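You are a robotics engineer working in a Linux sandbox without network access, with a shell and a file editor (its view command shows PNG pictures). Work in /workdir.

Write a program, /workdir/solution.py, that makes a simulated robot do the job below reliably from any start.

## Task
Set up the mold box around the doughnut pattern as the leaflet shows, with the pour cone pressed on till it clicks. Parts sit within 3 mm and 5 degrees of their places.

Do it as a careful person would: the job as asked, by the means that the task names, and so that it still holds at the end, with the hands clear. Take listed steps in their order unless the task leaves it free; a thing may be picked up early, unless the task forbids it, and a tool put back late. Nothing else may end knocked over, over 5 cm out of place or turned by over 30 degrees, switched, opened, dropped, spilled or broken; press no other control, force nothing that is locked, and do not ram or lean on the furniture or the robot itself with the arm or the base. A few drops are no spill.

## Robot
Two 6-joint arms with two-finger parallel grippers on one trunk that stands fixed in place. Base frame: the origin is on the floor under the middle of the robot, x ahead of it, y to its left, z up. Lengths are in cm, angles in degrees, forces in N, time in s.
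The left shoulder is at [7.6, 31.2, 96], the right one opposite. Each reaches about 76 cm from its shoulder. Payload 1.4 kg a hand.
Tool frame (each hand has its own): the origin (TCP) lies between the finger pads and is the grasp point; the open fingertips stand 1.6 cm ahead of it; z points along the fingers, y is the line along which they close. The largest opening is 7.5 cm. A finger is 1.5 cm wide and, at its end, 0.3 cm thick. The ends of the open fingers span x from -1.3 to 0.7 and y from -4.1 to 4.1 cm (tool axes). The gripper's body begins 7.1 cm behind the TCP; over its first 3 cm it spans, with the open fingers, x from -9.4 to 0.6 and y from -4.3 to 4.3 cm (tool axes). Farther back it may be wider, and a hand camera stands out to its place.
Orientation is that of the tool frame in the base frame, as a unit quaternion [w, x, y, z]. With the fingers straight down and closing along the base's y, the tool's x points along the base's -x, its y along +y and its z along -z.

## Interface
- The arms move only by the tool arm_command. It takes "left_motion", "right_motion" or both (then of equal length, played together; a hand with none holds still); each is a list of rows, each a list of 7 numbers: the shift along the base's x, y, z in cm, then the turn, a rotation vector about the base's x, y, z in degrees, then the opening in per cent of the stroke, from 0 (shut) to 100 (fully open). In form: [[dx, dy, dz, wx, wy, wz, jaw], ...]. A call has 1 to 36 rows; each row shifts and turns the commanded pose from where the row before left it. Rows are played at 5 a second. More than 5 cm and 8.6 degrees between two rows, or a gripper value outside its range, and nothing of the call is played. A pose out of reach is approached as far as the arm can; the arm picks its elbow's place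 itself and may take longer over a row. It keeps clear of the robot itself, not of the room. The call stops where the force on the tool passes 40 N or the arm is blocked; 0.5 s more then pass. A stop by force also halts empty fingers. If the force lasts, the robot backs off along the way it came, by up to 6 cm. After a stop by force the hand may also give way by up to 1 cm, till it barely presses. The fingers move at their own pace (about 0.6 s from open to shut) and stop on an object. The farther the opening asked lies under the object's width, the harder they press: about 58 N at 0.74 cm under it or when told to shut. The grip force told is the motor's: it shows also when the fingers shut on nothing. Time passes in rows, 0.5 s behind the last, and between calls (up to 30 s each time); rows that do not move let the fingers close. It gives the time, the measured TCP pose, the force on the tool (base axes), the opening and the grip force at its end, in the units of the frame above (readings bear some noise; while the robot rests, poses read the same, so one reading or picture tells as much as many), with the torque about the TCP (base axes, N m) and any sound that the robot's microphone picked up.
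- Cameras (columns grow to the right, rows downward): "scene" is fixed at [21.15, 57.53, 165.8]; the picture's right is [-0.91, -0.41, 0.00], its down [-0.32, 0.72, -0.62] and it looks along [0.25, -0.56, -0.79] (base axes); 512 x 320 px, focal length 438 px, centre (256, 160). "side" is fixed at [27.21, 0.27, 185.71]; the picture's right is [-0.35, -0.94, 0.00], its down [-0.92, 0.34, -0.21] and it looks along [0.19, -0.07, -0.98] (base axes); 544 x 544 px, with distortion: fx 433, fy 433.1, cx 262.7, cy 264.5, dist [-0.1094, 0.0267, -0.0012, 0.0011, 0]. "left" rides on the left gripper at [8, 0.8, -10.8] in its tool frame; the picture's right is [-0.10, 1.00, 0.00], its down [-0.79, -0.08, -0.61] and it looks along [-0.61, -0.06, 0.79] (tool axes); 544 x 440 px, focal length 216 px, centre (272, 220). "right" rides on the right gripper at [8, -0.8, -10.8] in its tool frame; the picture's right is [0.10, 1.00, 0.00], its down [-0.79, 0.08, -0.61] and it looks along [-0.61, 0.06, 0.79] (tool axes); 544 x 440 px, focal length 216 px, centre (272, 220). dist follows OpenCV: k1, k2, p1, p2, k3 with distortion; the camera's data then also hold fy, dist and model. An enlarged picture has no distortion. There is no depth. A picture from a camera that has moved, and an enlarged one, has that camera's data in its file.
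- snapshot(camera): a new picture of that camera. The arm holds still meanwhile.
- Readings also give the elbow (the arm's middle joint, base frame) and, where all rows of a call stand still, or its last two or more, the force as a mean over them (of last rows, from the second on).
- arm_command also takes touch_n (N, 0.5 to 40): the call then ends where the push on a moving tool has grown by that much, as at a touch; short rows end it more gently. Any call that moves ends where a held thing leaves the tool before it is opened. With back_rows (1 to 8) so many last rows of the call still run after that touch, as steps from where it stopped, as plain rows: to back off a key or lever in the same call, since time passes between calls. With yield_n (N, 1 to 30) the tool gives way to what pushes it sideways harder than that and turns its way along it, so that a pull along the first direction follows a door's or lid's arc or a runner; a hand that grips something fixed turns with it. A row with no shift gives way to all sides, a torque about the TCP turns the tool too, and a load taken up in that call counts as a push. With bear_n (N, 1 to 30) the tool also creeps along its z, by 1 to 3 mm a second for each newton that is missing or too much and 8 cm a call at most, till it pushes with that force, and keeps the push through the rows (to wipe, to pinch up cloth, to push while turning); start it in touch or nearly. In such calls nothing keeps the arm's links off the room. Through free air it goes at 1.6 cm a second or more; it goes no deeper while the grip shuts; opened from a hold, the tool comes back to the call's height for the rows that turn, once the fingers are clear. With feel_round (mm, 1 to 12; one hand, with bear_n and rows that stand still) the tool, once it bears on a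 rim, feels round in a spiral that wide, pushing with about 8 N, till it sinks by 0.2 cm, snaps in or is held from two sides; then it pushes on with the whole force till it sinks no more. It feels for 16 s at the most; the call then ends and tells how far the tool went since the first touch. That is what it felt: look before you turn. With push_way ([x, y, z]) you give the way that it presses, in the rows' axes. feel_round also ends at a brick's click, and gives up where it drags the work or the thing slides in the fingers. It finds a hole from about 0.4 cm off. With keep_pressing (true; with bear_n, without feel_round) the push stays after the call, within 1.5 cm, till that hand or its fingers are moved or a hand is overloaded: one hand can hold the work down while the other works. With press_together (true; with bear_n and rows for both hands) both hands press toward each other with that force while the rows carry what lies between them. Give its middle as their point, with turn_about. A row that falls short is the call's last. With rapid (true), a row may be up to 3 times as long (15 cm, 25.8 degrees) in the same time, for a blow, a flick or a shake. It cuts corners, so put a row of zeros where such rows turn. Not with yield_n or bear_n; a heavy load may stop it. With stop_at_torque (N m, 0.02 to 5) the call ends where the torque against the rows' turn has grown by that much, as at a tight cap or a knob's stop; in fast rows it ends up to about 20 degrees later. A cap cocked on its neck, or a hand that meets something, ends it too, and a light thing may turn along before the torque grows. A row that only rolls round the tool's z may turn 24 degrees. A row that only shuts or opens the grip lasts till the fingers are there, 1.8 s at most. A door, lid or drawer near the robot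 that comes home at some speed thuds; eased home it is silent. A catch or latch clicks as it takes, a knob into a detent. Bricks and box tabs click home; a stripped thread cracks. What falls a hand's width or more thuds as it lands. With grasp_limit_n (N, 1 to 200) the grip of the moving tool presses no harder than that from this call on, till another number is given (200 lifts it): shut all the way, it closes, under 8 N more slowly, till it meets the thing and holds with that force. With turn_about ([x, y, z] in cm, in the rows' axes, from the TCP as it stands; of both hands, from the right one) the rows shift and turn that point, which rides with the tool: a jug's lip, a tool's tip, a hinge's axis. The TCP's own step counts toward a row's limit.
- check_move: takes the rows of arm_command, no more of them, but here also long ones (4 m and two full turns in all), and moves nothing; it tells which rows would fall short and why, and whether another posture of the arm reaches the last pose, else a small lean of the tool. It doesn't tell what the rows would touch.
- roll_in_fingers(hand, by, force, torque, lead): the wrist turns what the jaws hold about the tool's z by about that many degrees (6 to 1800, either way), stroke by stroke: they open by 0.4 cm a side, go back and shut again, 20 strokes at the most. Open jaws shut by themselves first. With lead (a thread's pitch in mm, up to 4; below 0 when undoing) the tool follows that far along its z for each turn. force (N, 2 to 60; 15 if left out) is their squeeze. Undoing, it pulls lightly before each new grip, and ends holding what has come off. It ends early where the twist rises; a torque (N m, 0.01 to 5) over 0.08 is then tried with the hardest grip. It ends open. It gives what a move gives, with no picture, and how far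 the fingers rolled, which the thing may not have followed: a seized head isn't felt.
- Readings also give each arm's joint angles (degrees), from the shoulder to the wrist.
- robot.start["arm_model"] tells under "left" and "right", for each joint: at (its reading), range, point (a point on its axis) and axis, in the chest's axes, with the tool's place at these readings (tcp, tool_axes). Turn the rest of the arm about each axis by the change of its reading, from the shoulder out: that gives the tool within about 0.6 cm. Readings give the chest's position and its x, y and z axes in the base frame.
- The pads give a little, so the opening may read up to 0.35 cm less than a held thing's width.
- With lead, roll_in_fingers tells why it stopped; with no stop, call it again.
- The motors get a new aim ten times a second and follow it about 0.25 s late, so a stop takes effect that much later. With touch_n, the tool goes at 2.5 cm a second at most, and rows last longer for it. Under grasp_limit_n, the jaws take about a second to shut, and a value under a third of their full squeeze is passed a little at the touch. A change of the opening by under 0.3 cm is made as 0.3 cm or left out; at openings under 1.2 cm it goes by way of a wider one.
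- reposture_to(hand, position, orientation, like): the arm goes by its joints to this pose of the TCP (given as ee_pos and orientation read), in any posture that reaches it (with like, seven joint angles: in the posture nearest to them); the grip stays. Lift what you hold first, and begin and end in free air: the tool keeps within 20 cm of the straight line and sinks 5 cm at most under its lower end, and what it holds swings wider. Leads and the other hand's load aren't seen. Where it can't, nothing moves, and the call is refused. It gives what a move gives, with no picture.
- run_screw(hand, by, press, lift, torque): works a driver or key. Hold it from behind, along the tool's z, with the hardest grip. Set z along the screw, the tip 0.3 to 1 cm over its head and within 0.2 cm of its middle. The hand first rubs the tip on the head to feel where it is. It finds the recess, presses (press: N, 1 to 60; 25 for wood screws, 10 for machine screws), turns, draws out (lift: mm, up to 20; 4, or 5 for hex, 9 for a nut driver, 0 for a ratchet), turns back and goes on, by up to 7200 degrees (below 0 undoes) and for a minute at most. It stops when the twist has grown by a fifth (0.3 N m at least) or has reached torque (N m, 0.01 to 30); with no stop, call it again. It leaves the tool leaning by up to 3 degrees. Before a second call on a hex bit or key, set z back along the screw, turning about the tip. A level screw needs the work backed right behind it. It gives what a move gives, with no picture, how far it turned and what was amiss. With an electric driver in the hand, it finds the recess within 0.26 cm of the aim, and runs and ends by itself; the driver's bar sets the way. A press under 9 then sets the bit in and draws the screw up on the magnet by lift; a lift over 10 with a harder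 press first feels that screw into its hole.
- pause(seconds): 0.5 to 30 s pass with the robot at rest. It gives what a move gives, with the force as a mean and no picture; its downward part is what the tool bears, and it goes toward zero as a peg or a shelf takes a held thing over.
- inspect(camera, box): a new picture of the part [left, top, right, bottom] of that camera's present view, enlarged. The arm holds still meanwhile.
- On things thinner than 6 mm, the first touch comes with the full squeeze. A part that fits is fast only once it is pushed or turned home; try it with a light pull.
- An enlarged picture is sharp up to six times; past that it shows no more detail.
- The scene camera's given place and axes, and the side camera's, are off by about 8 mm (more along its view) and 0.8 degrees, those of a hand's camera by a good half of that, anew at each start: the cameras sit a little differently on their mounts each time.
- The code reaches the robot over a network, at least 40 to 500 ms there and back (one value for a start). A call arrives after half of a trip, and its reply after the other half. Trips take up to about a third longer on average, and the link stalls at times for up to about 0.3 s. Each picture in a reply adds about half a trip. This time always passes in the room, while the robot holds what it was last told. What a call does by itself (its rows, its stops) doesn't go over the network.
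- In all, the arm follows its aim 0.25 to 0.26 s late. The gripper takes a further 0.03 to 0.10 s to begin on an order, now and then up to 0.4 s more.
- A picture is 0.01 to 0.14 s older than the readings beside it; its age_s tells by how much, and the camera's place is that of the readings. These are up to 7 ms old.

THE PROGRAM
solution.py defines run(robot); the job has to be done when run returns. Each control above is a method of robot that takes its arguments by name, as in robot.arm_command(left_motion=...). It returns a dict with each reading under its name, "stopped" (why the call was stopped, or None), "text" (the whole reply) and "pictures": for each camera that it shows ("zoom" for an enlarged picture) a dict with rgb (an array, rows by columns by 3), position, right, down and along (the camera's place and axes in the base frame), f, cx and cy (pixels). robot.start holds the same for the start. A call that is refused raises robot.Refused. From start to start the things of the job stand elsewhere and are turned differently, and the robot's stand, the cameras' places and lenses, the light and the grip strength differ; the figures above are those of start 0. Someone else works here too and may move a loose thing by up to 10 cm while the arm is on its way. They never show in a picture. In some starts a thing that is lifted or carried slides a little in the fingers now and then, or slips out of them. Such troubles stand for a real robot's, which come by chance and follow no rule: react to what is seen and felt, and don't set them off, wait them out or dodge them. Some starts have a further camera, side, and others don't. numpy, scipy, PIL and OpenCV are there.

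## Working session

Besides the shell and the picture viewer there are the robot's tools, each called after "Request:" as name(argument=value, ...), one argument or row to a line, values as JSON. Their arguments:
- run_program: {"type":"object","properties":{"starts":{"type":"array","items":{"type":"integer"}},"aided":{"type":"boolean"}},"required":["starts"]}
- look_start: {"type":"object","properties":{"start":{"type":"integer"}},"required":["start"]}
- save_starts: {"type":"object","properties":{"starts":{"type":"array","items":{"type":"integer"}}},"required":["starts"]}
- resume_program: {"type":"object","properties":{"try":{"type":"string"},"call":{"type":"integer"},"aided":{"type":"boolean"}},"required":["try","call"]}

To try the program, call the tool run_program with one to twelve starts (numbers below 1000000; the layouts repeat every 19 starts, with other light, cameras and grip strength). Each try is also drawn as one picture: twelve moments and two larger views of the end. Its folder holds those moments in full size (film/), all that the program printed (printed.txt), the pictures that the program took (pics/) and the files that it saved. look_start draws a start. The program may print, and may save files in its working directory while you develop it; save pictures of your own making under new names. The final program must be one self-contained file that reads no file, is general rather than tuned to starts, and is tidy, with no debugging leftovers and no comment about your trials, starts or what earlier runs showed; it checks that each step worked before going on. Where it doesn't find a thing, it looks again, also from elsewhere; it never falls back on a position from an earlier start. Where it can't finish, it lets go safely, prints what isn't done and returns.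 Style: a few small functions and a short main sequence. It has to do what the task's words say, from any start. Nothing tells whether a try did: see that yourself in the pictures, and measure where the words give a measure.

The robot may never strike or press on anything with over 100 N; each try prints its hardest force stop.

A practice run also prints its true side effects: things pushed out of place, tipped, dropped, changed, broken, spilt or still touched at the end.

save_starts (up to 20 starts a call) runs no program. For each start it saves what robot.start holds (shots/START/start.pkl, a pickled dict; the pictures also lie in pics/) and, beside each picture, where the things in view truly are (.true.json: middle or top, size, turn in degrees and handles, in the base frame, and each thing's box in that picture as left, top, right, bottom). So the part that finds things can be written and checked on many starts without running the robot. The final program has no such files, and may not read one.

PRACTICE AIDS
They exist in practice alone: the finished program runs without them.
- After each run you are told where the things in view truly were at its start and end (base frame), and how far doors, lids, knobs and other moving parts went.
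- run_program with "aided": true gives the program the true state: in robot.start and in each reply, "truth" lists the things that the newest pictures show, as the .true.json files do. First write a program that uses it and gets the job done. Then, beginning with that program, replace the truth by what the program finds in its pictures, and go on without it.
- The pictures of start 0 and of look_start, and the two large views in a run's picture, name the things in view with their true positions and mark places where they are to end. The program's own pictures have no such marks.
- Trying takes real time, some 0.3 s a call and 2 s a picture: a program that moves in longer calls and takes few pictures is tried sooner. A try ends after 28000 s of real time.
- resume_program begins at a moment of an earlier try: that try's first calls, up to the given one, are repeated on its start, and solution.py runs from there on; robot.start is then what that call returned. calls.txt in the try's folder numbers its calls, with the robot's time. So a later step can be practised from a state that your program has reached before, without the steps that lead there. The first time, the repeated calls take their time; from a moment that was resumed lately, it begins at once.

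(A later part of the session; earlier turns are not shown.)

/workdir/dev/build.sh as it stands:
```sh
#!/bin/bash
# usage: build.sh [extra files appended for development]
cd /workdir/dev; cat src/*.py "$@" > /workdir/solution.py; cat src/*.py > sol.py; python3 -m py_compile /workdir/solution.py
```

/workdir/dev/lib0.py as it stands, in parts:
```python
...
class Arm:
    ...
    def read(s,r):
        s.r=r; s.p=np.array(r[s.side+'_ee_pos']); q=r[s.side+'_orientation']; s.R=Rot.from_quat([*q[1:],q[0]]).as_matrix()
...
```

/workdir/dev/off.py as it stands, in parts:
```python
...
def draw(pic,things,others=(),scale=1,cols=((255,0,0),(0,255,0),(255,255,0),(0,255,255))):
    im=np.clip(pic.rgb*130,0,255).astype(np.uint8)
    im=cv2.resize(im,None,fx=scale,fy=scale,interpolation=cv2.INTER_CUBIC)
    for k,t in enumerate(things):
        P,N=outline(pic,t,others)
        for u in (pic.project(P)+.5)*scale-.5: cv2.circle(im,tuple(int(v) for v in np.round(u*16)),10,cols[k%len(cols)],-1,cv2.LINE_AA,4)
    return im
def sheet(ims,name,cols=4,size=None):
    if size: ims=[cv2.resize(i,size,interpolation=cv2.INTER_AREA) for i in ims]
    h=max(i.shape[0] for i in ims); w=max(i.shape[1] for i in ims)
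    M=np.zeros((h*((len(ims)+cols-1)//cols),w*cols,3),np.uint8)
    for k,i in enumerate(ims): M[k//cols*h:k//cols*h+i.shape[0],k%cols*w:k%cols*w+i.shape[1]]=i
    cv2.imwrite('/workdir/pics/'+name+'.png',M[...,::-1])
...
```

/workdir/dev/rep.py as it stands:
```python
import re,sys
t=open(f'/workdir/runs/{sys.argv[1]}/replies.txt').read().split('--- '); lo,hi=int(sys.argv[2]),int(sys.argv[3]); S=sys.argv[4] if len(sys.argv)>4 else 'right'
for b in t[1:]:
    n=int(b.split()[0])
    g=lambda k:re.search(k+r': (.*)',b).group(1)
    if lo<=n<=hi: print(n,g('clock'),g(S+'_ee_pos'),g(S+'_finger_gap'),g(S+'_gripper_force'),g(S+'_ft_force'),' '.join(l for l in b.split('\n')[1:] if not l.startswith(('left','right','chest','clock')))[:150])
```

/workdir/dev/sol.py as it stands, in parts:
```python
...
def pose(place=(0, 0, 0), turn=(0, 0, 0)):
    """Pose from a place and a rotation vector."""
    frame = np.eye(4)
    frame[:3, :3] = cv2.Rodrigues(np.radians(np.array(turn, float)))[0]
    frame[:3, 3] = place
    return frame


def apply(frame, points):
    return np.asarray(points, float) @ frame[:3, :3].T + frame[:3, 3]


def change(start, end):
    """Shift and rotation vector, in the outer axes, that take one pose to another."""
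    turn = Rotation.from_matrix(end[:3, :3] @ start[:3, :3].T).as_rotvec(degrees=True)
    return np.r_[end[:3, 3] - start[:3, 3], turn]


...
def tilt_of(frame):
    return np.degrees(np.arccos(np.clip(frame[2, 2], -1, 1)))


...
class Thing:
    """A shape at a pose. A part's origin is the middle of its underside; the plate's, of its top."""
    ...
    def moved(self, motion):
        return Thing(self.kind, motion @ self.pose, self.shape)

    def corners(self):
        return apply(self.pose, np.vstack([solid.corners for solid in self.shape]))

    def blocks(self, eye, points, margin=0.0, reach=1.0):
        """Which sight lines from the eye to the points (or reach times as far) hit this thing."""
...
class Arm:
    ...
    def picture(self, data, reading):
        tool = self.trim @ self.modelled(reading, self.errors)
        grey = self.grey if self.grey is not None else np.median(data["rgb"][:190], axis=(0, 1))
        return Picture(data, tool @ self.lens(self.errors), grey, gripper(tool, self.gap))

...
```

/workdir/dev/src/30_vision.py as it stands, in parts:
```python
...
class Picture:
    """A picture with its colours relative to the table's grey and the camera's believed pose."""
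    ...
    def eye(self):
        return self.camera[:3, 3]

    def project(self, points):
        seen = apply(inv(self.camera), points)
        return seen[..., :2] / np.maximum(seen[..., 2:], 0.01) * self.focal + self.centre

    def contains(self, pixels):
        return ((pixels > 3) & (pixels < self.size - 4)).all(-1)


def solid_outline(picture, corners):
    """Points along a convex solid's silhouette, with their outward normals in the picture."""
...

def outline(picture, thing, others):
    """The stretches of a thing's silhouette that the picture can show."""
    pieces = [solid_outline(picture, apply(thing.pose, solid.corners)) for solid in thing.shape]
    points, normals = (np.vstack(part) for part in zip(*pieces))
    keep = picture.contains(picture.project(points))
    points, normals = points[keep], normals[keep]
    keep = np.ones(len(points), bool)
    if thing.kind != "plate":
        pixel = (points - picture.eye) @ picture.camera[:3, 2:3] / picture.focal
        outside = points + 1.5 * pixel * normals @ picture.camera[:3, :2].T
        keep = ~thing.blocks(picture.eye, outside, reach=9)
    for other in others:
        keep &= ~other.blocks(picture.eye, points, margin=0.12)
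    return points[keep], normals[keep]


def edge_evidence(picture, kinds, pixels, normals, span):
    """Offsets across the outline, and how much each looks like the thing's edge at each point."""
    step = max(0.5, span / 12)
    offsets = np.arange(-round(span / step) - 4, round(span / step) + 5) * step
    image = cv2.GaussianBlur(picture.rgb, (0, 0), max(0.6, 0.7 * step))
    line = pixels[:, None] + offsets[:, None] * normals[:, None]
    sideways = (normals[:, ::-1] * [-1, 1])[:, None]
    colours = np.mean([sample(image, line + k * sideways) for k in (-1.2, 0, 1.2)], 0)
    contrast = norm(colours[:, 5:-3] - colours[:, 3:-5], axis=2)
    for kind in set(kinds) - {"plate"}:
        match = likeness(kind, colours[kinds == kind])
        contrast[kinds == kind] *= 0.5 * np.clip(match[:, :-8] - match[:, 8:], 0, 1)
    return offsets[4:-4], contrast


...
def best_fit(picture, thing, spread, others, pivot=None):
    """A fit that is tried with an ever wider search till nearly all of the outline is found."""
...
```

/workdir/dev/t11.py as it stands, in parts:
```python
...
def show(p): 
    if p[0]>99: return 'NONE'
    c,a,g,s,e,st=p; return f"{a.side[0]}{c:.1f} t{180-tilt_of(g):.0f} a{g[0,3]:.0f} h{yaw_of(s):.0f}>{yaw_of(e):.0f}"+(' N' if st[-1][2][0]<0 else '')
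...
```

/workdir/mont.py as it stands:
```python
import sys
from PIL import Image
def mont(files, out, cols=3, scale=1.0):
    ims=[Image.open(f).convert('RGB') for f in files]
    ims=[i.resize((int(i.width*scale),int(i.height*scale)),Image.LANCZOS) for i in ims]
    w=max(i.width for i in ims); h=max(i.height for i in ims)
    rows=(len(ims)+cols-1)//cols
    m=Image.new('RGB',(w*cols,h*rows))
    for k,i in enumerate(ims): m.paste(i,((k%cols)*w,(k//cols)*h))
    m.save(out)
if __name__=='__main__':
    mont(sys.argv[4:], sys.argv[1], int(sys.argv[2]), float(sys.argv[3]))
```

Request:
run_program(
  starts=[25,37,19,21,20,34],
)

```text
start 25: the program ran to its end; ended at 541 s after 222 calls; force stops 0; side effects: none; picture: runs/034_start25/film.png
truly, at the start (base frame, cm): doughnut pattern middle [37.0, -8.7, 74.9], turned 12.0 degrees; corner post middle [70.8, 4.4, 77.5], turned -114.0 degrees; corner post middle [60.3, -26.2, 77.5], turned -176.0 degrees; corner post middle [46.0, -23.0, 77.5], turned 17.0 degrees; corner post middle [52.9, -18.6, 77.5], turned 67.0 degrees; mold panel middle [46.0, 24.0, 77.3], turned 33.0 degrees; mold panel middle [47.9, 21.0, 77.3], turned 33.0 degrees; mold panel middle [49.9, 17.9, 77.3], turned 33.0 degrees; mold panel middle [51.8, 14.9, 77.3], turned 33.0 degrees; pour cone middle [45.3, -12.0, 75.8], turned 102.0 degrees; letter c block middle [46.8, -48.5, 75.6], turned -90.0 degrees; letter a block middle [46.8, -41.0, 75.6], turned -90.0 degrees; display sign middle [54.8, 56.2, 83.5], turned 180.0 degrees; tube lid middle [45.8, 66.0, 74.7], turned 180.0 degrees; letter t block middle [55.3, -48.5, 75.6], turned -90.0 degrees; sign rest middle [54.8, 56.5, 75.0], turned -90.0 degrees
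truly, at the end (base frame, cm): doughnut pattern middle [57.9, 0.6, 77.1], turned 5.0 degrees; corner post middle [51.8, 6.5, 78.3], turned -90.0 degrees; corner post middle [51.8, -5.5, 78.3], turned 179.0 degrees; corner post middle [63.8, 6.5, 78.3], turned 90.0 degrees; corner post middle [63.8, -5.5, 78.3], turned 90.0 degrees; mold panel middle [46.0, 24.0, 77.3], turned 33.0 degrees; mold panel middle [47.9, 21.0, 77.3], turned 33.0 degrees; mold panel middle [49.9, 17.9, 77.3], turned 33.0 degrees; mold panel middle [51.8, 14.9, 77.3], turned 33.0 degrees; pour cone middle [57.8, 0.5, 79.8], turned 109.0 degrees; mold base middle [57.8, 0.5, 76.5], turned -90.0 degrees; slotted block middle [48.9, 19.5, 74.8], turned -57.0 degrees; letter a block middle [46.8, -41.0, 75.6], turned -90.0 degrees; letter c block middle [46.8, -48.5, 75.6], turned -90.0 degrees; leaflet middle [89.1, 7.9, 87.3], turned -86.0 degrees; letter m block middle [55.3, -41.0, 75.6], turned -90.0 degrees
#68 doughnut r2.4 t30 a-1 h45>36 [38. -9.]>[58.  2.]
  bfit 2 doughnut held 0.75 234 [-0.5 -0.7  0.5  0.7 -0.7 -0.7]
#93 cone r0.5 t35 a-0 h30>36 [ 47. -12.]>[58.  2.]
#120 post r0.7 t50 a0 h-15>6 [ 55. -17.]>[64. -3.]
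#146 post l0.6 t50 a0 h-66>6 [ 48. -23.]>[63.  9.]
  bfit 23 post held 0.55 99 [-0.3  0.   0.3  0.1 -8.8 -0.2]
#170 post r0.3 t50 a0 h8>6 [ 63. -24.]>[52. -5.]
#197 post l2.8 t55 a0 h-22>6 [70.  7.]>[51.  7.]
  bfit 31 post held 0.77 119 [ 0.1 -0.7 -0.1 -0.3 -0.   3.7]
TROUBLE #222 no panel was found [np.float64(10.0), np.float64(27.0)]

start 37: the program ran to its end; ended at 1102 s after 413 calls; force stops 0; side effects: none; picture: runs/034_start37/film.png
truly, at the start (base frame, cm): doughnut pattern middle [52.0, -24.3, 74.9], turned -37.0 degrees; corner post middle [40.4, -13.7, 77.5], turned -158.0 degrees; corner post middle [42.2, -36.2, 77.5], turned 147.0 degrees; corner post middle [64.0, 4.5, 77.5], turned -20.0 degrees; corner post middle [65.2, -37.3, 77.5], turned -82.0 degrees; mold panel middle [54.1, 16.9, 77.3], turned 6.0 degrees; mold panel middle [54.5, 13.3, 77.3], turned 6.0 degrees; mold panel middle [54.9, 9.7, 77.3], turned 6.0 degrees; mold panel middle [55.3, 6.1, 77.3], turned 6.0 degrees; pour cone middle [51.9, -37.8, 75.8], turned -100.0 degrees; display sign middle [54.8, 46.2, 83.5], turned 180.0 degrees; tube lid middle [45.8, 56.0, 74.7], turned 180.0 degrees; letter a block middle [46.8, -51.0, 75.6], turned -90.0 degrees; sign rest middle [54.8, 46.5, 75.0], turned -90.0 degrees; ballast weight middle [45.8, 65.0, 75.4], turned 180.0 degrees; letter m block middle [55.3, -51.0, 75.6], turned -90.0 degrees
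truly, at the end (base frame, cm): doughnut pattern middle [57.8, -9.7, 77.1], turned -20.0 degrees; corner post middle [63.8, -3.5, 78.3], turned 180.0 degrees; corner post middle [51.8, -15.5, 78.3], turned -180.0 degrees; corner post middle [51.8, -3.5, 78.3], turned 0.0 degrees; corner post middle [63.8, -15.6, 78.3], turned -90.0 degrees; mold panel middle [57.9, -3.5, 79.0], turned -1.0 degrees; mold panel middle [51.8, -9.5, 79.0], turned -90.0 degrees; mold panel middle [63.8, -9.6, 79.0], turned 90.0 degrees; mold panel middle [57.9, -15.5, 79.0], turned 0.0 degrees; pour cone middle [57.8, -9.5, 79.8], turned -117.0 degrees; letter a block middle [46.8, -51.0, 75.6], turned -90.0 degrees; letter c block middle [46.8, -58.5, 75.6], turned -90.0 degrees; letter m block middle [55.3, -51.0, 75.6], turned -90.0 degrees; letter t block middle [55.3, -58.5, 75.6], turned -90.0 degrees
#73 doughnut r2.0 t25 a-0 h-0>16 [ 52. -26.]>[ 58. -10.]
  bfit 2 doughnut held 0.91 274 [-0.6  0.1  0.6 -0.2 -0.7  1.4]
#96 cone r0.2 t25 a-0 h-15>16 [ 53. -39.]>[ 58. -10.]
  bfit 7 cone held 0.00 0 [ 0.  0.  0.  0.  0. -0.]
TROUBLE #99 the cone is not where it was [np.float64(26.8), np.float64(7.7)]
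#166 cone r0.5 t25 a-0 h30>16 [ 47. -34.]>[ 58. -10.]
#192 post r0.2 t50 a0 h6>1 [ 66. -38.]>[ 64. -16.]
#218 post r0.7 t50 a0 h24>1 [ 40. -15.]>[64. -4.]
#244 post r0.3 t50 a0 h-32>1 [ 43. -38.]>[ 52. -17.]
#267 post l1.9 t35 a0 h-11>1 [64.  4.]>[52. -5.]
  bfit 32 post held 0.60 123 [ 0.6 -0.1  0.3  0.   1.7 -0.3]
  bfit 33 post held 0.59 140 [ 0.4 -0.1  0.1 -0.1 -0.2 -0.2]
  bfit 34 post held 0.61 140 [ 0.9 -0.1  0.2  0.   5.6 -0.6]
  bfit 35 post held 0.58 102 [ 0.  -0.   0.5 -0.2  0.8 -0.3]
  bfit 36 post held 0.58 139 [ 1.1 -0.1  0.1  0.1 15.3 -0.5]
#293 panel r8.3 t50 a0 h8>91 [54.  8.]>[ 64. -10.] L12
#321 panel r0.8 t40 a0 h8>1 [55.  5.]>[ 58. -16.]
#352 panel l1.4 t40 a0 h8>1 [53. 16.]>[58. -4.]
  bfit 51 panel held 0.51 112 [ 0.3 -0.  -0.4  0.  -0.5  0.1]
  bfit 52 panel held 0.51 113 [  0.3  -0.   -0.3   0.1 -10.3   0.2]
  bfit 53 panel held 0.51 111 [ 0.3  0.  -0.4 -0.   9.   0.1]
  bfit 54 panel held 0.50 110 [  0.3  -0.   -0.3   0.1 -21.6   0.3]
  bfit 55 panel held 0.42 88 [ 0.1  0.  -0.3 -0.1 20.2 -0.2]
#381 panel l1.3 t45 a0 h8>-89 [54. 12.]>[ 52. -11.]
  bfit 63 panel held 0.62 132 [ -0.2  -0.1   0.2   0.  -22.3  -0.1]

start 19: the program ran to its end; ended at 860 s after 343 calls; force stops 1, the hardest at 40 N; side effects: none; picture: runs/034_start19/film.png
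truly, at the start (base frame, cm): doughnut pattern middle [42.8, -25.4, 74.9], turned 26.0 degrees; corner post middle [49.6, 17.4, 77.5], turned -23.0 degrees; corner post middle [66.3, 2.7, 77.5], turned -17.0 degrees; corner post middle [55.7, -13.7, 77.5], turned 31.0 degrees; corner post middle [45.2, -13.8, 77.5], turned -169.0 degrees; mold panel middle [59.6, 33.8, 77.3], turned -23.0 degrees; mold panel middle [58.2, 30.5, 77.3], turned -23.0 degrees; mold panel middle [56.8, 27.2, 77.3], turned -23.0 degrees; mold panel middle [55.4, 23.9, 77.3], turned -23.0 degrees; pour cone middle [46.2, -7.9, 75.8], turned 124.0 degrees; letter c block middle [41.8, -43.5, 75.6], turned -90.0 degrees; letter a block middle [41.8, -36.0, 75.6], turned -90.0 degrees; display sign middle [49.8, 61.2, 83.5], turned 180.0 degrees; letter t block middle [50.3, -43.5, 75.6], turned -90.0 degrees; letter m block middle [50.3, -36.0, 75.6], turned -90.0 degrees; tube lid middle [40.8, 71.0, 74.7], turned 180.0 degrees
truly, at the end (base frame, cm): doughnut pattern middle [52.7, 5.4, 77.1], turned 45.0 degrees; corner post middle [46.8, 11.5, 78.3], turned 0.0 degrees; corner post middle [46.8, -0.5, 78.3], turned -90.0 degrees; corner post middle [58.8, -0.6, 78.3], turned 0.0 degrees; corner post middle [58.8, 11.4, 78.3], turned -90.0 degrees; mold panel middle [52.9, -0.6, 79.0], turned 0.0 degrees; mold panel middle [46.8, 5.4, 79.0], turned -90.0 degrees; mold panel middle [52.8, 11.4, 79.0], turned 0.0 degrees; mold panel middle [58.8, 5.4, 79.0], turned -90.0 degrees; pour cone middle [52.8, 5.5, 79.8], turned 157.0 degrees; letter c block middle [41.8, -43.5, 75.6], turned -90.0 degrees; letter a block middle [41.8, -36.0, 75.6], turned -90.0 degrees; display sign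 middle [49.8, 61.2, 83.5], turned 180.0 degrees; letter t block middle [50.3, -43.5, 75.6], turned -90.0 degrees; letter m block middle [50.3, -36.0, 75.6], turned -90.0 degrees; sign rest middle [49.8, 61.5, 75.0], turned -90.0 degrees
#72 doughnut r2.4 t30 a-1 h15>32 [ 44. -24.]>[53.  7.]
#97 cone l0.5 t30 a-0 h-60>-28 [47. -7.]>[53.  7.]
#126 post r0.4 t50 a0 h32>2 [ 56. -12.]>[59.  1.]
  bfit 18 post held 0.58 136 [-0.2  0.   0.4  0.2 -6.3  0.4]
#150 post l0.5 t50 a0 h-80>2 [ 46. -12.]>[59. 13.]
  bfit 24 post held 0.72 219 [  1.4   0.    1.1  -0.6 -13.2  -0.4]
  bfit 25 post held 0.50 151 [ 1.1  0.   1.1 -0.4 -9.2 -0.1]
  bfit 26 post held 0.72 223 [ 1.4  0.   1.  -0.5 -4.3 -0.5]
  bfit 27 post held 0.51 147 [ 1.4  0.   1.  -0.3 -3.5 -0.5]
  bfit 28 post held 0.71 225 [ 1.5  0.   0.9 -0.3  6.6 -0.6]
#175 post r4.5 t65 a0 h73>2 [66.  5.]>[47.  1.]
  entered [0.53 0.97 1.52] False
#206 post l0.3 t50 a0 h-22>2 [49. 19.]>[47. 13.]
#231 panel l5.2 t60 a0 h-20>-88 [55. 25.]>[59.  7.] L4
  bfit 45 panel held 0.70 196 [ 0.4  0.  -0.9 -0.2  0.2  0.6]
solution.py:1259: RuntimeWarning: invalid value encountered in divide
  pickle.dump((picture.data,picture.camera,picture.data['rgb'][5,5]/picture.rgb[5,5],(thing.kind,thing.pose),spread,[(o.kind,o.pose) for o in others],pivot),open(name+'.pkl','wb'))
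  bfit 46 panel held 0.71 202 [ 0.4 -0.  -0.8 -0.  -9.   0.6]
  bfit 47 panel held 0.69 194 [ 0.4  0.  -0.9 -0.3  9.5  0.5]
  bfit 48 panel held 0.39 117 [ 0.6 -0.2 -0.2  2.  -3.   1.2]
  bfit 49 panel held 0.48 121 [-0.2 -0.  -0.9  0.4 11.9 -0.3]
#258 panel l0.8 t30 a0 h-20>2 [59. 36.]>[53.  1.]
#287 panel l0.5 t25 a0 h-20>2 [57. 29.]>[53. 13.]
  bfit 56 panel held 0.98 176 [-0.8  0.1  0.1 -0.1  0.1 -0.9]
  bfit 60 panel held 0.60 113 [ 0.3  0.   0.4 -0.1 -7.4  0.5]
  bfit 62 panel held 0.58 113 [  0.3   0.    0.6   0.3 -10.5   0.5]
#316 panel l0.6 t25 a0 h-20>-88 [58. 32.]>[47.  7.]

start 21: the program ran to its end; ended at 869 s after 315 calls; force stops 0; side effects: none; picture: runs/034_start21/film.png
truly, at the start (base frame, cm): doughnut pattern middle [42.0, -29.6, 74.9], turned 135.0 degrees; corner post middle [51.9, -33.7, 77.5], turned 177.0 degrees; corner post middle [37.6, -38.8, 77.5], turned -33.0 degrees; corner post middle [32.7, -15.4, 77.5], turned 12.0 degrees; corner post middle [46.7, -41.2, 77.5], turned -86.0 degrees; mold panel middle [57.7, 17.6, 77.3], turned -30.0 degrees; mold panel middle [56.0, 14.5, 77.3], turned -30.0 degrees; mold panel middle [54.2, 11.4, 77.3], turned -30.0 degrees; mold panel middle [52.4, 8.2, 77.3], turned -30.0 degrees; pour cone middle [64.0, -33.5, 75.8], turned -81.0 degrees; display sign middle [44.8, 46.2, 83.5], turned 180.0 degrees; sign rest middle [44.8, 46.5, 75.0], turned -90.0 degrees; letter a block middle [36.8, -51.0, 75.6], turned -90.0 degrees; tube lid middle [35.8, 56.0, 74.7], turned 180.0 degrees; letter c block middle [36.8, -58.5, 75.6], turned -90.0 degrees; tube lid middle [44.6, 56.0, 74.7], turned 180.0 degrees
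truly, at the end (base frame, cm): doughnut pattern middle [47.9, -9.5, 77.1], turned 165.0 degrees; corner post middle [53.8, -15.5, 78.3], turned -180.0 degrees; corner post middle [53.8, -3.5, 78.3], turned 0.0 degrees; corner post middle [41.8, -3.5, 78.3], turned 90.0 degrees; corner post middle [41.8, -15.5, 78.3], turned -90.0 degrees; mold panel middle [41.7, -9.6, 79.0], turned -90.0 degrees; mold panel middle [47.9, -3.5, 79.0], turned 0.0 degrees; mold panel middle [47.8, -15.5, 79.0], turned 0.0 degrees; mold panel middle [53.8, -9.4, 79.0], turned -90.0 degrees; pour cone middle [47.8, -9.5, 79.8], turned -22.0 degrees; display sign middle [44.8, 46.2, 83.5], turned 180.0 degrees; letter a block middle [36.8, -51.0, 75.6], turned -90.0 degrees; letter c block middle [36.8, -58.5, 75.6], turned -90.0 degrees; letter m block middle [45.3, -51.0, 75.6], turned -90.0 degrees; sign rest middle [44.8, 46.5, 75.0], turned -90.0 degrees; letter t block middle [45.3, -58.5, 75.6], turned -90.0 degrees
#68 doughnut r1.6 t10 a-0 h-0>30 [ 41. -27.]>[47. -7.]
#90 cone r0.7 t30 a-0 h-30>30 [ 63. -31.]>[47. -7.]
#113 post r0.6 t45 a0 h-32>-0 [ 37. -37.]>[53. -1.]
#137 post r0.2 t50 a0 h-4>-0 [ 51. -32.]>[ 53. -13.]
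#160 post l0.6 t50 a0 h-81>-0 [ 32. -14.]>[41. -1.]
#182 post r0.4 t50 a0 h4>-0 [ 46. -39.]>[ 41. -13.]
#207 panel l4.9 t60 a0 h-30>-90 [52. 10.]>[53. -7.] L4
  bfit 35 panel held 0.62 157 [ 0.1 -0.  -0.1 -0.2 -0.  -0.1]
  bfit 36 panel held 0.54 138 [ 0.1 -0.  -0.  -0.2 -8.6  0.2]
  bfit 37 panel held 0.54 133 [-0.1 -0.  -0.2 -0.2  5.9 -0.2]
  bfit 38 panel held 0.12 29 [ 0.2  0.   0.2  0.1 -3.6  0.2]
  bfit 39 panel held 0.41 94 [-0.5 -0.  -0.5  0.1  9.1 -0.5]
#232 panel l0.6 t25 a0 h-30>-0 [56. 16.]>[47. -1.]
  bfit 44 panel held 0.64 113 [ 0.   0.   0.  -0.  -0.2  0.1]
  bfit 45 panel held 0.64 114 [ 0.  -0.   0.1 -0.1 -8.2  0.3]
  bfit 46 panel held 0.61 106 [ 0.1  0.  -0.3 -0.2  6.2  0.2]
  bfit 47 panel held 0.51 95 [-0.   0.   0.5  0.3 -9.9  0.3]
  bfit 48 panel held 0.53 91 [ 0.3 -0.  -0.4 -0.5 10.8 -0.2]
#261 panel l2.0 t55 a0 h-30>-0 [54. 13.]>[ 47. -13.]
  bfit 56 panel held 0.12 26 [-0.   0.   0.1  0.1 -3.6  0.1]
  bfit 57 panel held 0.50 121 [-0.2  0.  -0.6  0.4 13.8 -0.4]
#289 panel l0.5 t25 a0 h-30>-90 [57. 20.]>[41. -7.]

start 20: the program ran to its end; ended at 837 s after 339 calls; force stops 0; side effects: none; picture: runs/034_start20/film.png
truly, at the start (base frame, cm): doughnut pattern middle [40.6, -13.9, 74.9], turned 172.0 degrees; corner post middle [55.5, -11.6, 77.5], turned 19.0 degrees; corner post middle [46.8, 13.9, 77.5], turned -45.0 degrees; corner post middle [48.4, -33.2, 77.5], turned 8.0 degrees; corner post middle [33.9, -27.9, 77.5], turned -176.0 degrees; mold panel middle [56.1, 24.6, 77.3], turned 6.0 degrees; mold panel middle [56.5, 21.0, 77.3], turned 6.0 degrees; mold panel middle [56.9, 17.5, 77.3], turned 6.0 degrees; mold panel middle [57.3, 13.9, 77.3], turned 6.0 degrees; pour cone middle [38.5,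 -32.7, 75.8], turned -54.0 degrees; display sign middle [44.8, 56.2, 83.5], turned 180.0 degrees; mold base middle [47.8, 0.5, 76.5], turned -90.0 degrees; sign rest middle [44.8, 56.5, 75.0], turned -90.0 degrees; tube lid middle [35.8, 66.0, 74.7], turned 180.0 degrees; tube lid middle [44.6, 66.0, 74.7], turned 180.0 degrees; letter a block middle [36.8, -41.0, 75.6], turned -90.0 degrees
truly, at the end (base frame, cm): doughnut pattern middle [47.9, 0.5, 77.1], turned 175.0 degrees; corner post middle [53.8, 6.5, 78.3], turned 0.0 degrees; corner post middle [41.8, -5.5, 78.3], turned -90.0 degrees; corner post middle [53.8, -5.5, 78.3], turned 0.0 degrees; corner post middle [41.8, 6.5, 78.3], turned -91.0 degrees; mold panel middle [53.8, 0.5, 79.0], turned -90.0 degrees; mold panel middle [41.8, 0.4, 79.0], turned -90.0 degrees; mold panel middle [47.9, 6.4, 79.0], turned 0.0 degrees; mold panel middle [47.9, -5.6, 79.0], turned 0.0 degrees; pour cone middle [47.8, 0.5, 79.8], turned -22.0 degrees; display sign middle [44.8, 56.2, 83.5], turned 180.0 degrees; letter a block middle [36.8, -41.0, 75.6], turned -90.0 degrees; letter c block middle [36.8, -48.5, 75.6], turned -90.0 degrees; letter m block middle [45.3, -41.0, 75.6], turned -90.0 degrees; letter t block middle [45.3, -48.5, 75.6], turned -90.0 degrees; sign rest middle [44.8, 56.5, 75.0], turned -90.0 degrees
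#78 doughnut r1.6 t15 a-0 h30>33 [ 41. -14.]>[48.  1.]
#103 cone r0.1 t20 a-0 h-0>33 [ 40. -33.]>[48.  1.]
#129 post r0.4 t50 a0 h9>3 [ 50. -33.]>[54. -5.]
  bfit 12 post held 0.82 210 [-0.6 -0.4  0.  -0.7 -0.1  2.7]
#153 post r0.4 t50 a0 h13>3 [ 56. -11.]>[53.  7.]
#176 post r0.3 t50 a0 h47>3 [46. 14.]>[42. -6.]
#197 post l0.5 t50 a0 h-83>3 [ 35. -29.]>[41.  6.]
  bfit 27 post held 0.88 282 [ 0.4 -0.1  0.9 -0.1  0.2  2.3]
#222 panel l1.3 t35 a0 h10>-87 [55. 25.]>[54.  1.]
  bfit 38 panel held 0.65 128 [ -0.1  -0.    0.3   0.1 -19.6  -0.2]
  bfit 39 panel held 0.48 87 [-0.  -0.  -0.5  0.5 12.2  0. ]
#252 panel l0.7 t25 a0 h10>3 [56. 15.]>[48. -5.]
#281 panel l0.6 t25 a0 h10>3 [56. 18.]>[47.  7.]
  bfit 49 panel held 0.56 100 [ 0.1 -0.   0.   0.2 -1.3  0.2]
  bfit 50 panel held 0.57 101 [  0.   -0.    0.1   0.4 -10.2   0.4]
  bfit 51 panel held 0.57 101 [ 0.1 -0.  -0.2  0.2  7.1  0.3]
  bfit 52 panel held 0.43 81 [ -0.    0.    0.5   0.4 -12.7   0.3]
  bfit 53 panel held 0.55 97 [ 0.2 -0.  -0.3  0.2 16.   0.2]
#310 panel l0.5 t25 a0 h10>-87 [55. 22.]>[42.  0.]
  bfit 61 panel held 0.62 114 [ -0.1  -0.    0.3  -0.1 -16.6   0.7]

start 34: the program ran to its end; ended at 879 s after 353 calls; force stops 0; side effects: none; picture: runs/034_start34/film.png
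truly, at the start (base frame, cm): doughnut pattern middle [55.5, -23.9, 74.9], turned 28.0 degrees; corner post middle [67.5, 9.5, 77.5], turned 147.0 degrees; corner post middle [48.3, -11.1, 77.5], turned 7.0 degrees; corner post middle [34.7, -10.6, 77.5], turned 40.0 degrees; corner post middle [47.8, -4.2, 77.5], turned 97.0 degrees; mold panel middle [55.2, 38.3, 77.3], turned -36.0 degrees; mold panel middle [53.1, 35.4, 77.3], turned -36.0 degrees; mold panel middle [51.0, 32.5, 77.3], turned -36.0 degrees; mold panel middle [48.9, 29.6, 77.3], turned -36.0 degrees; pour cone middle [68.8, -12.4, 75.8], turned -64.0 degrees; letter c block middle [41.8, -38.5, 75.6], turned -90.0 degrees; letter a block middle [41.8, -31.0, 75.6], turned -90.0 degrees; mold base middle [52.8, 10.5, 76.5], turned -90.0 degrees; letter t block middle [50.3, -38.5, 75.6], turned -90.0 degrees; slotted block middle [52.0, 34.0, 74.8], turned -126.0 degrees; letter m block middle [50.3, -31.0, 75.6], turned -90.0 degrees
truly, at the end (base frame, cm): doughnut pattern middle [52.9, 10.5, 77.1], turned 60.0 degrees; corner post middle [58.8, 16.5, 78.3], turned -180.0 degrees; corner post middle [58.8, 4.5, 78.3], turned 90.0 degrees; corner post middle [46.8, 16.5, 78.3], turned 90.0 degrees; corner post middle [46.8, 4.5, 78.3], turned 90.0 degrees; mold panel middle [59.7, 9.9, 79.0], turned -86.0 degrees; mold panel middle [46.8, 10.5, 79.0], turned -90.0 degrees; mold panel middle [52.9, 16.5, 79.0], turned -1.0 degrees; mold panel middle [52.9, 4.4, 79.0], turned 0.0 degrees; pour cone middle [52.8, 10.5, 79.8], turned -32.0 degrees; letter c block middle [41.8, -38.5, 75.6], turned -90.0 degrees; letter a block middle [41.8, -31.0, 75.6], turned -90.0 degrees; letter t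 block middle [50.3, -38.5, 75.6], turned -90.0 degrees; slotted block middle [52.2, 34.2, 74.8], turned -126.0 degrees; display sign middle [49.8, 66.2, 83.5], turned 180.0 degrees; letter m block middle [50.3, -31.0, 75.6], turned -90.0 degrees
#65 doughnut r2.9 t35 a-1 h15>48 [ 57. -24.]>[53. 10.]
  bfit 2 doughnut held 0.80 253 [-0.8 -0.4  0.3  0.1 -0.8 -2.1]
#89 cone r1.0 t45 a-0 h15>48 [ 70. -11.]>[53. 10.]
  entered [ 0.35 -0.14  0.85] False
#128 post l0.7 t45 a0 h-84>3 [ 50. -11.]>[59.  5.]
  bfit 14 post held 0.84 112 [-0.  -0.7  0.3 -0.   0.4  2.8]
#153 post l0.3 t50 a0 h-31>3 [68. 10.]>[59. 17.]
#176 post r0.6 t50 a0 h8>3 [49. -4.]>[47.  4.]
#202 post l0.2 t50 a0 h-46>3 [ 36. -12.]>[47. 16.]
#227 panel l3.1 t40 a-1 h-34>-87 [54. 38.]>[59. 11.]
  bfit 37 panel held 0.60 116 [-0.1 -0.   0.  -0.  -0.2 -0.1]
  bfit 39 panel held 0.52 101 [-0.1 -0.  -0.1  0.1  8.8 -0.3]
  bfit 40 panel held 0.56 119 [ -0.   -0.2   0.3   2.7 -15.8   1. ]
  bfit 41 panel held 0.46 76 [-0.  -0.1 -0.1  0.9  3.4 -0.6]
  entered [0.35 0.26 5.65] False
#267 panel l0.7 t25 a0 h-34>3 [48. 29.]>[53.  4.]
#296 panel l0.6 t25 a0 h-34>3 [50. 32.]>[53. 16.]
  bfit 53 panel held 0.57 101 [ 0.  0.  0. -0.  0.  0.]
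  bfit 54 panel held 0.52 98 [-0.   0.   0.1  0.1 -2.6  0.2]
  bfit 55 panel held 0.51 89 [ 0.1  0.  -0.3 -0.4  5.8  0.1]
  bfit 56 panel held 0.45 85 [ -0.    0.    0.4   0.3 -10.7   0.3]
  bfit 57 panel held 0.47 81 [ 0.2  0.  -0.5 -0.4 13.5 -0. ]
#323 panel l0.7 t25 a0 h-34>-87 [52. 35.]>[47. 10.]
  bfit 63 panel held 0.63 109 [-0.1 -0.   0.1 -0.4 -9.6  0.1]
  bfit 65 panel held 0.53 95 [ -0.2  -0.    0.3  -0.5 -17.    0.3]
  bfit 66 panel held 0.64 110 [-0.   0.  -0.3 -0.1 18.5 -0.1]
```

```bash
cd /workdir; R=runs/034_start34/fits; python3 mont.py pics/a.png 3 1 $R/03[67]*.jpg $R/04[3-5]*.jpg $R/053*.jpg; grep -B22 "stopped in" runs/034_start19/replies.txt | grep -E "^---|stopped in|right_ee|right_ft" | head -8; python3 dev/rep.py 034_start34 236 266 left | cut -c1-100
```

```text
--- 182 arm_command
right_ee_pos: [66.33, 2.95, 78.92]
right_ft_force: [0.7, 0.0, 2.7]
stopped in row 7 (right hand): the force on the tool passed its limit at 40 N (the readings are from after the stop); the commanded pose is now the measured one
236 579.6 [57.08, 13.55, 91.87] 0.42 58.6 [-4.6, -0.2, -0.4] 
238 581.1 [57.83, 11.6, 87.76] 0.42 58.2 [-1.3, 0.8, 0.6] 
239 584.6 [57.77, 11.67, 87.35] 0.42 58.3 [4.0, -0.3, -0.4] 
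240 588.0 [57.94, 11.61, 87.88] 0.42 57.6 [-1.3, 0.3, -1.2] 
243 590.2 [58.21, 11.37, 86.59] 0.42 58.2 [2.4, -0.5, 0.5] 
244 593.6 [58.22, 11.43, 86.28] 0.42 57.6 [3.0, 0.4, -0.2] 
245 597.1 [58.16, 11.37, 86.44] 0.42 58.1 [-0.4, -0.3, -0.5] 
246 600.5 [58.3, 11.35, 86.54] 0.42 58.2 [-5.0, 0.2, -1.5] 
247 608.3 [58.15, 11.11, 85.8] 0.42 58.1 [-2.3, 1.1, 2.1] 
248 613.4 [59.06, 11.22, 85.81] 0.42 57.7 [3.4, 1.6, 8.6] 
249 615.2 [58.75, 11.33, 86.77] 0.42 58.4 [1.2, 0.6, -1.6] 
250 616.6 [57.99, 11.43, 87.41] 0.42 57.3 [4.6, -0.7, -0.2] 
251 620.0 [57.91, 11.45, 87.37] 0.42 58.4 [5.7, -1.6, -0.4] 
252 623.5 [58.14, 11.49, 87.62] 0.42 57.4 [-0.5, -0.8, -0.7] 
255 625.0 [58.2, 11.31, 86.69] 0.42 57.9 [0.2, 0.1, -0.1] 
256 628.4 [58.23, 11.37, 86.46] 0.42 58.5 [-1.9, -0.1, -0.9] 
257 631.8 [58.29, 11.27, 86.51] 0.42 57.9 [-2.9, 1.6, -0.3] 
258 635.3 [58.06, 11.48, 86.15] 0.42 58.0 [-1.0, 0.0, -0.9] 
259 643.1 [58.04, 11.18, 85.5] 0.42 58.2 [6.4, -2.5, 0.5] 
260 648.1 [59.12, 11.44, 84.9] 0.42 58.0 [3.8, -1.0, -1.4] 
261 650.5 [59.23, 11.36, 84.06] 0.42 58.1 [-4.3, 0.5, 0.3] 
262 653.0 [59.22, 11.24, 82.79] 0.42 58.6 [-3.8, 1.3, -1.1] 
263 655.4 [59.32, 11.19, 81.56] 0.42 57.6 [-5.4, 1.5, 0.1] 
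264 657.8 [59.3, 11.04, 80.59] 0.42 58.2 [5.4, 0.0, 3.9] 
265 659.8 [59.35, 10.87, 80.67] 0.42 57.8 [3.9, -1.7, -0.4] 
266 661.5 [59.35, 10.91, 80.63] 1.91 0.0 [-0.9, 0.1, -0.2] 
```

View /workdir/pics/a.png

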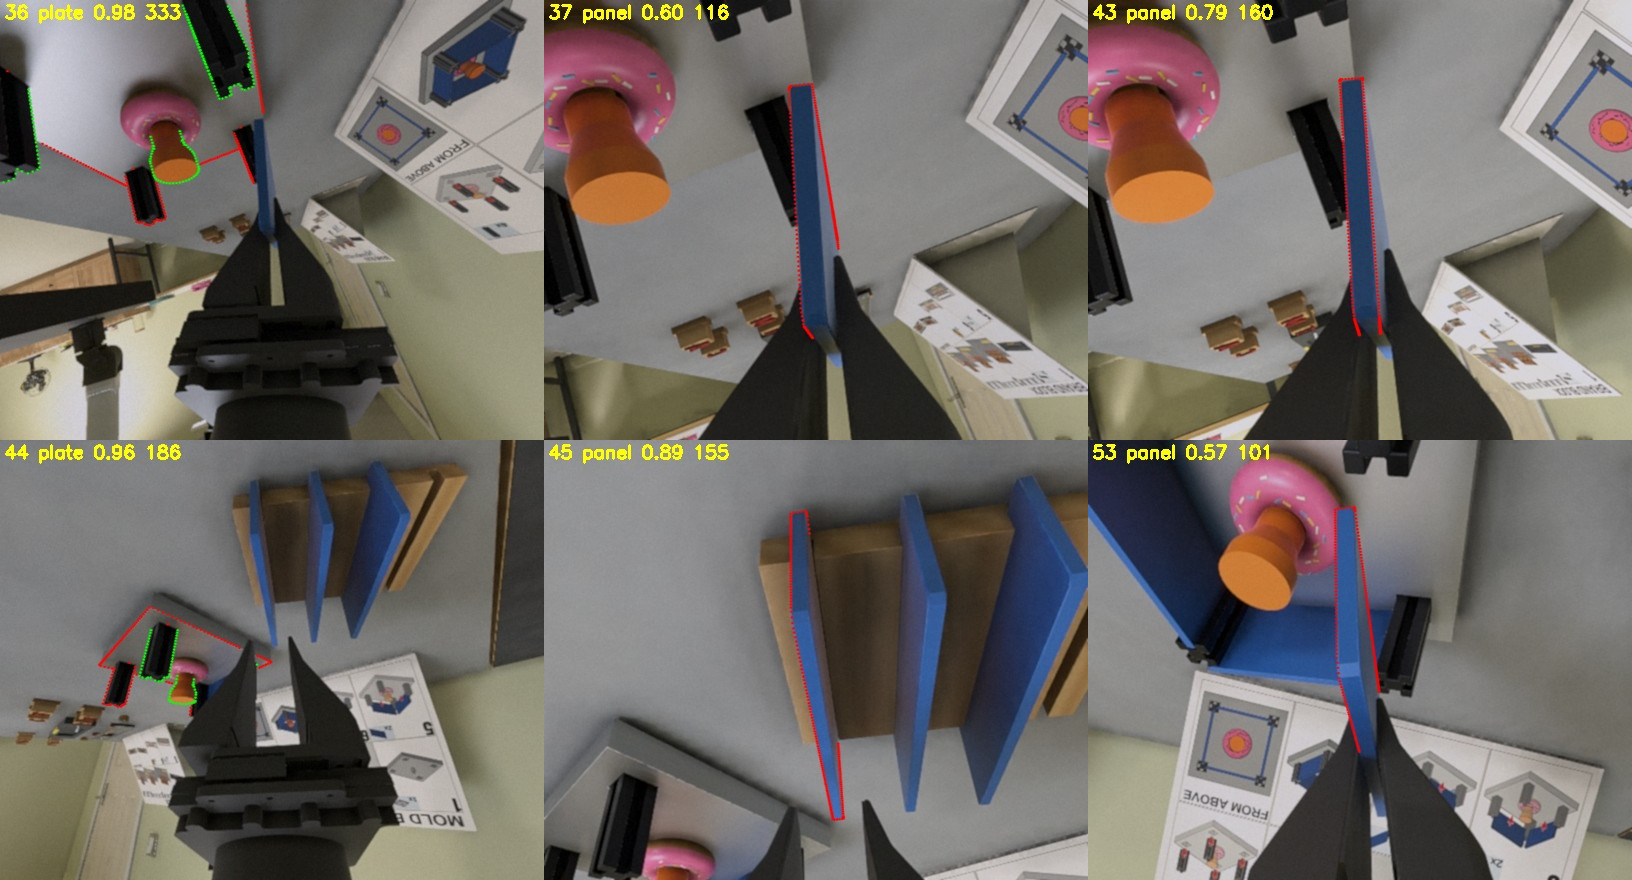

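```bash
cd /workdir/dev; python3 - <<'EOF'
s=open('src/30_vision.py').read()
a=s.index('def outline('); b=s.index('def edge_evidence')
s=s[:a]+'''def faces_toward(solid, eye):
    """The corners of those faces of a solid that the eye sees at more than a grazing angle."""
    faces = [(plane[:3], solid.corners[np.abs(solid.corners @ plane[:3] + plane[3]) < 0.01])
             for plane in solid.planes]
    return [face for normal, face in faces
            if (eye - face.mean(0)) @ normal > 0.16 * norm(eye - face.mean(0))]


def outline(picture, thing, others):
    """The stretches of a thing's silhouette that the picture can show.

    A panel mirrors the room when it is seen edge on, so it is outlined face by face.
    """
    solids = [solid.corners for solid in thing.shape]
    if thing.kind == "panel":
        solids = faces_toward(thing.shape[0], apply(inv(thing.pose), picture.eye)) or solids
    pieces = [solid_outline(picture, apply(thing.pose, corners)) for corners in solids]
    points, normals = (np.vstack(part) for part in zip(*pieces))
    keep = picture.contains(picture.project(points))
    points, normals = points[keep], normals[keep]
    keep = np.ones(len(points), bool)
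    if thing.kind not in ("plate", "panel"):
        pixel = (points - picture.eye) @ picture.camera[:3, 2:3] / picture.focal
        outside = points + 1.5 * pixel * normals @ picture.camera[:3, :2].T
        keep = ~thing.blocks(picture.eye, outside, reach=9)
    for other in others:
        keep &= ~other.blocks(picture.eye, points, margin=0.12)
    return points[keep], normals[keep]


'''+s[b:]
s=s.replace('''        contrast[kinds == kind] *= 0.5 * np.clip(match[:, :-8] - match[:, 8:], 0, 1)
''','''        inside, outside = match[:, :-8], match[:, 8:] * (0.4 if kind == "panel" else 1)
        contrast[kinds == kind] *= 0.5 * np.clip(inside - outside, 0, 1)
''')
open('src/30_vision.py','w').write(s)
EOF
./build.sh; cat > t19.py <<'EOF'
from off import *
import sys,os
from multiprocessing import Pool
def load(f):
    data,cam,grey,th,spread,others,pivot=pickle.load(open(f,'rb'))
    if not np.isfinite(grey).all(): grey=np.where(np.isfinite(grey),grey,np.nanmean(grey))
    return Picture(data,cam,grey,[]),Thing(*th),spread,[Thing(*o) for o in others],pivot
def go(f):
    rng=np.random.default_rng(0); p,t,sp,ot,pv=load(f); D=[]; sp=[.5,.05,.5,.25,5,.25]
    for k in range(5):
        g=t.moved(pv@pose(rng.uniform(-1,1,3)*[.6,.02,.6]*(k>0),rng.uniform(-1,1,3)*[0,5,0]*(k>0))@inv(pv))
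        r=best_fit(p,g,sp,ot,pv); D.append(np.r_[change(np.eye(4),inv(t.pose)@r.pose),r.swell,r.support])
        if k==0: im=draw(p,[r],ot)
    D=np.array(D); return f'{f[-26:-10]} t{180-tilt_of(inv(t.pose)@pv):.0f} {D[0].round(2)} sd {D.std(0)[[0,2,4]]}',im
F=[]
for n in (37,19,21,20,34):
    L=sorted(glob.glob(f'/workdir/runs/034_start{n}/fits/*panel.pkl')); prev=True
    for f in L:
        held=pickle.load(open(f,'rb'))[4][1]<.1
        if held and not prev: F.append(f)
        prev=held
R=Pool(2).map(go,F)
for t,_ in R: print(t)
sheet([i[:,150:400] for _,i in R],'a',7)
EOF
OMP_NUM_THREADS=1 python3 t19.py
```

```text
start37/fits/041 t51 [-0.19 -0.01 -0.07  0.04  1.08  0.03 -0.09  0.76] sd [0.02 0.14 1.64]
start37/fits/046 t41 [-0.05 -0.03 -0.1  -0.02 -0.15  0.07  0.16  0.82] sd [0.06 0.16 1.54]
start37/fits/051 t40 [-0.36  0.    0.05  0.11 -0.28  0.01 -0.15  0.75] sd [0.16 0.1  1.77]
start37/fits/060 t45 [-0.23 -0.01 -0.04  0.01  0.44  0.01 -0.23  0.79] sd [0.03 0.1  1.05]
start19/fits/045 t60 [-0.84  0.05  0.28  0.26 -2.24 -0.06 -0.13  0.74] sd [0.04 0.06 0.8 ]
start19/fits/054 t30 [-0.12  0.04 -0.05  0.16 -1.   -0.15 -0.42  0.84] sd [0.05 0.1  0.91]
start19/fits/059 t25 [-0.16  0.07 -0.33  0.24 -1.54 -0.16 -0.18  0.84] sd [0.05 0.13 0.43]
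start19/fits/068 t25 [-0.25  0.03  0.13  0.34  0.61 -0.06 -0.18  0.82] sd [0.03 0.16 1.26]
start21/fits/035 t60 [-0.17 -0.02 -0.   -0.01  0.04  0.06 -0.32  0.76] sd [0.07 0.08 1.19]
start21/fits/044 t25 [-0.1   0.03  0.07  0.21  0.35 -0.08 -0.34  0.86] sd [0.03 0.14 1.17]
start21/fits/053 t55 [ 0.11 -0.03  0.16 -0.08 -3.5   0.06 -0.48  0.79] sd [0.03 0.08 0.93]
start21/fits/062 t25 [-0.08 -0.01  0.   -0.    0.17  0.03 -0.33  0.86] sd [0.08 0.19 0.75]
start20/fits/035 t35 [ 0.06  0.    0.   -0.    0.15  0.   -0.17  0.83] sd [0.16 0.12 1.84]
start20/fits/044 t25 [-0.2   0.03 -0.16  0.07  1.04 -0.06 -0.34  0.83] sd [0.05 0.15 0.62]
start20/fits/049 t25 [-0.04  0.03 -0.09  0.07  1.05 -0.03 -0.16  0.82] sd [0.06 0.17 0.74]
start20/fits/058 t25 [ 0.06  0.05  0.    0.1  -0.58 -0.14 -0.01  0.75] sd [0.05 0.11 0.89]
start34/fits/037 t40 [-0.04 -0.    0.05 -0.01  0.57  0.01  0.08  0.75] sd [0.07 0.08 1.02]
start34/fits/048 t25 [ 0.    0.01  0.07  0.07  1.15 -0.   -0.36  0.88] sd [0.03 0.13 1.09]
start34/fits/053 t25 [-0.11  0.    0.05  0.02  1.03 -0.01  0.04  0.84] sd [0.04 0.12 0.53]
start34/fits/062 t25 [ 0.12  0.    0.05  0.   -0.31 -0.   -0.19  0.78] sd [0.04 0.16 1.3 ]
```

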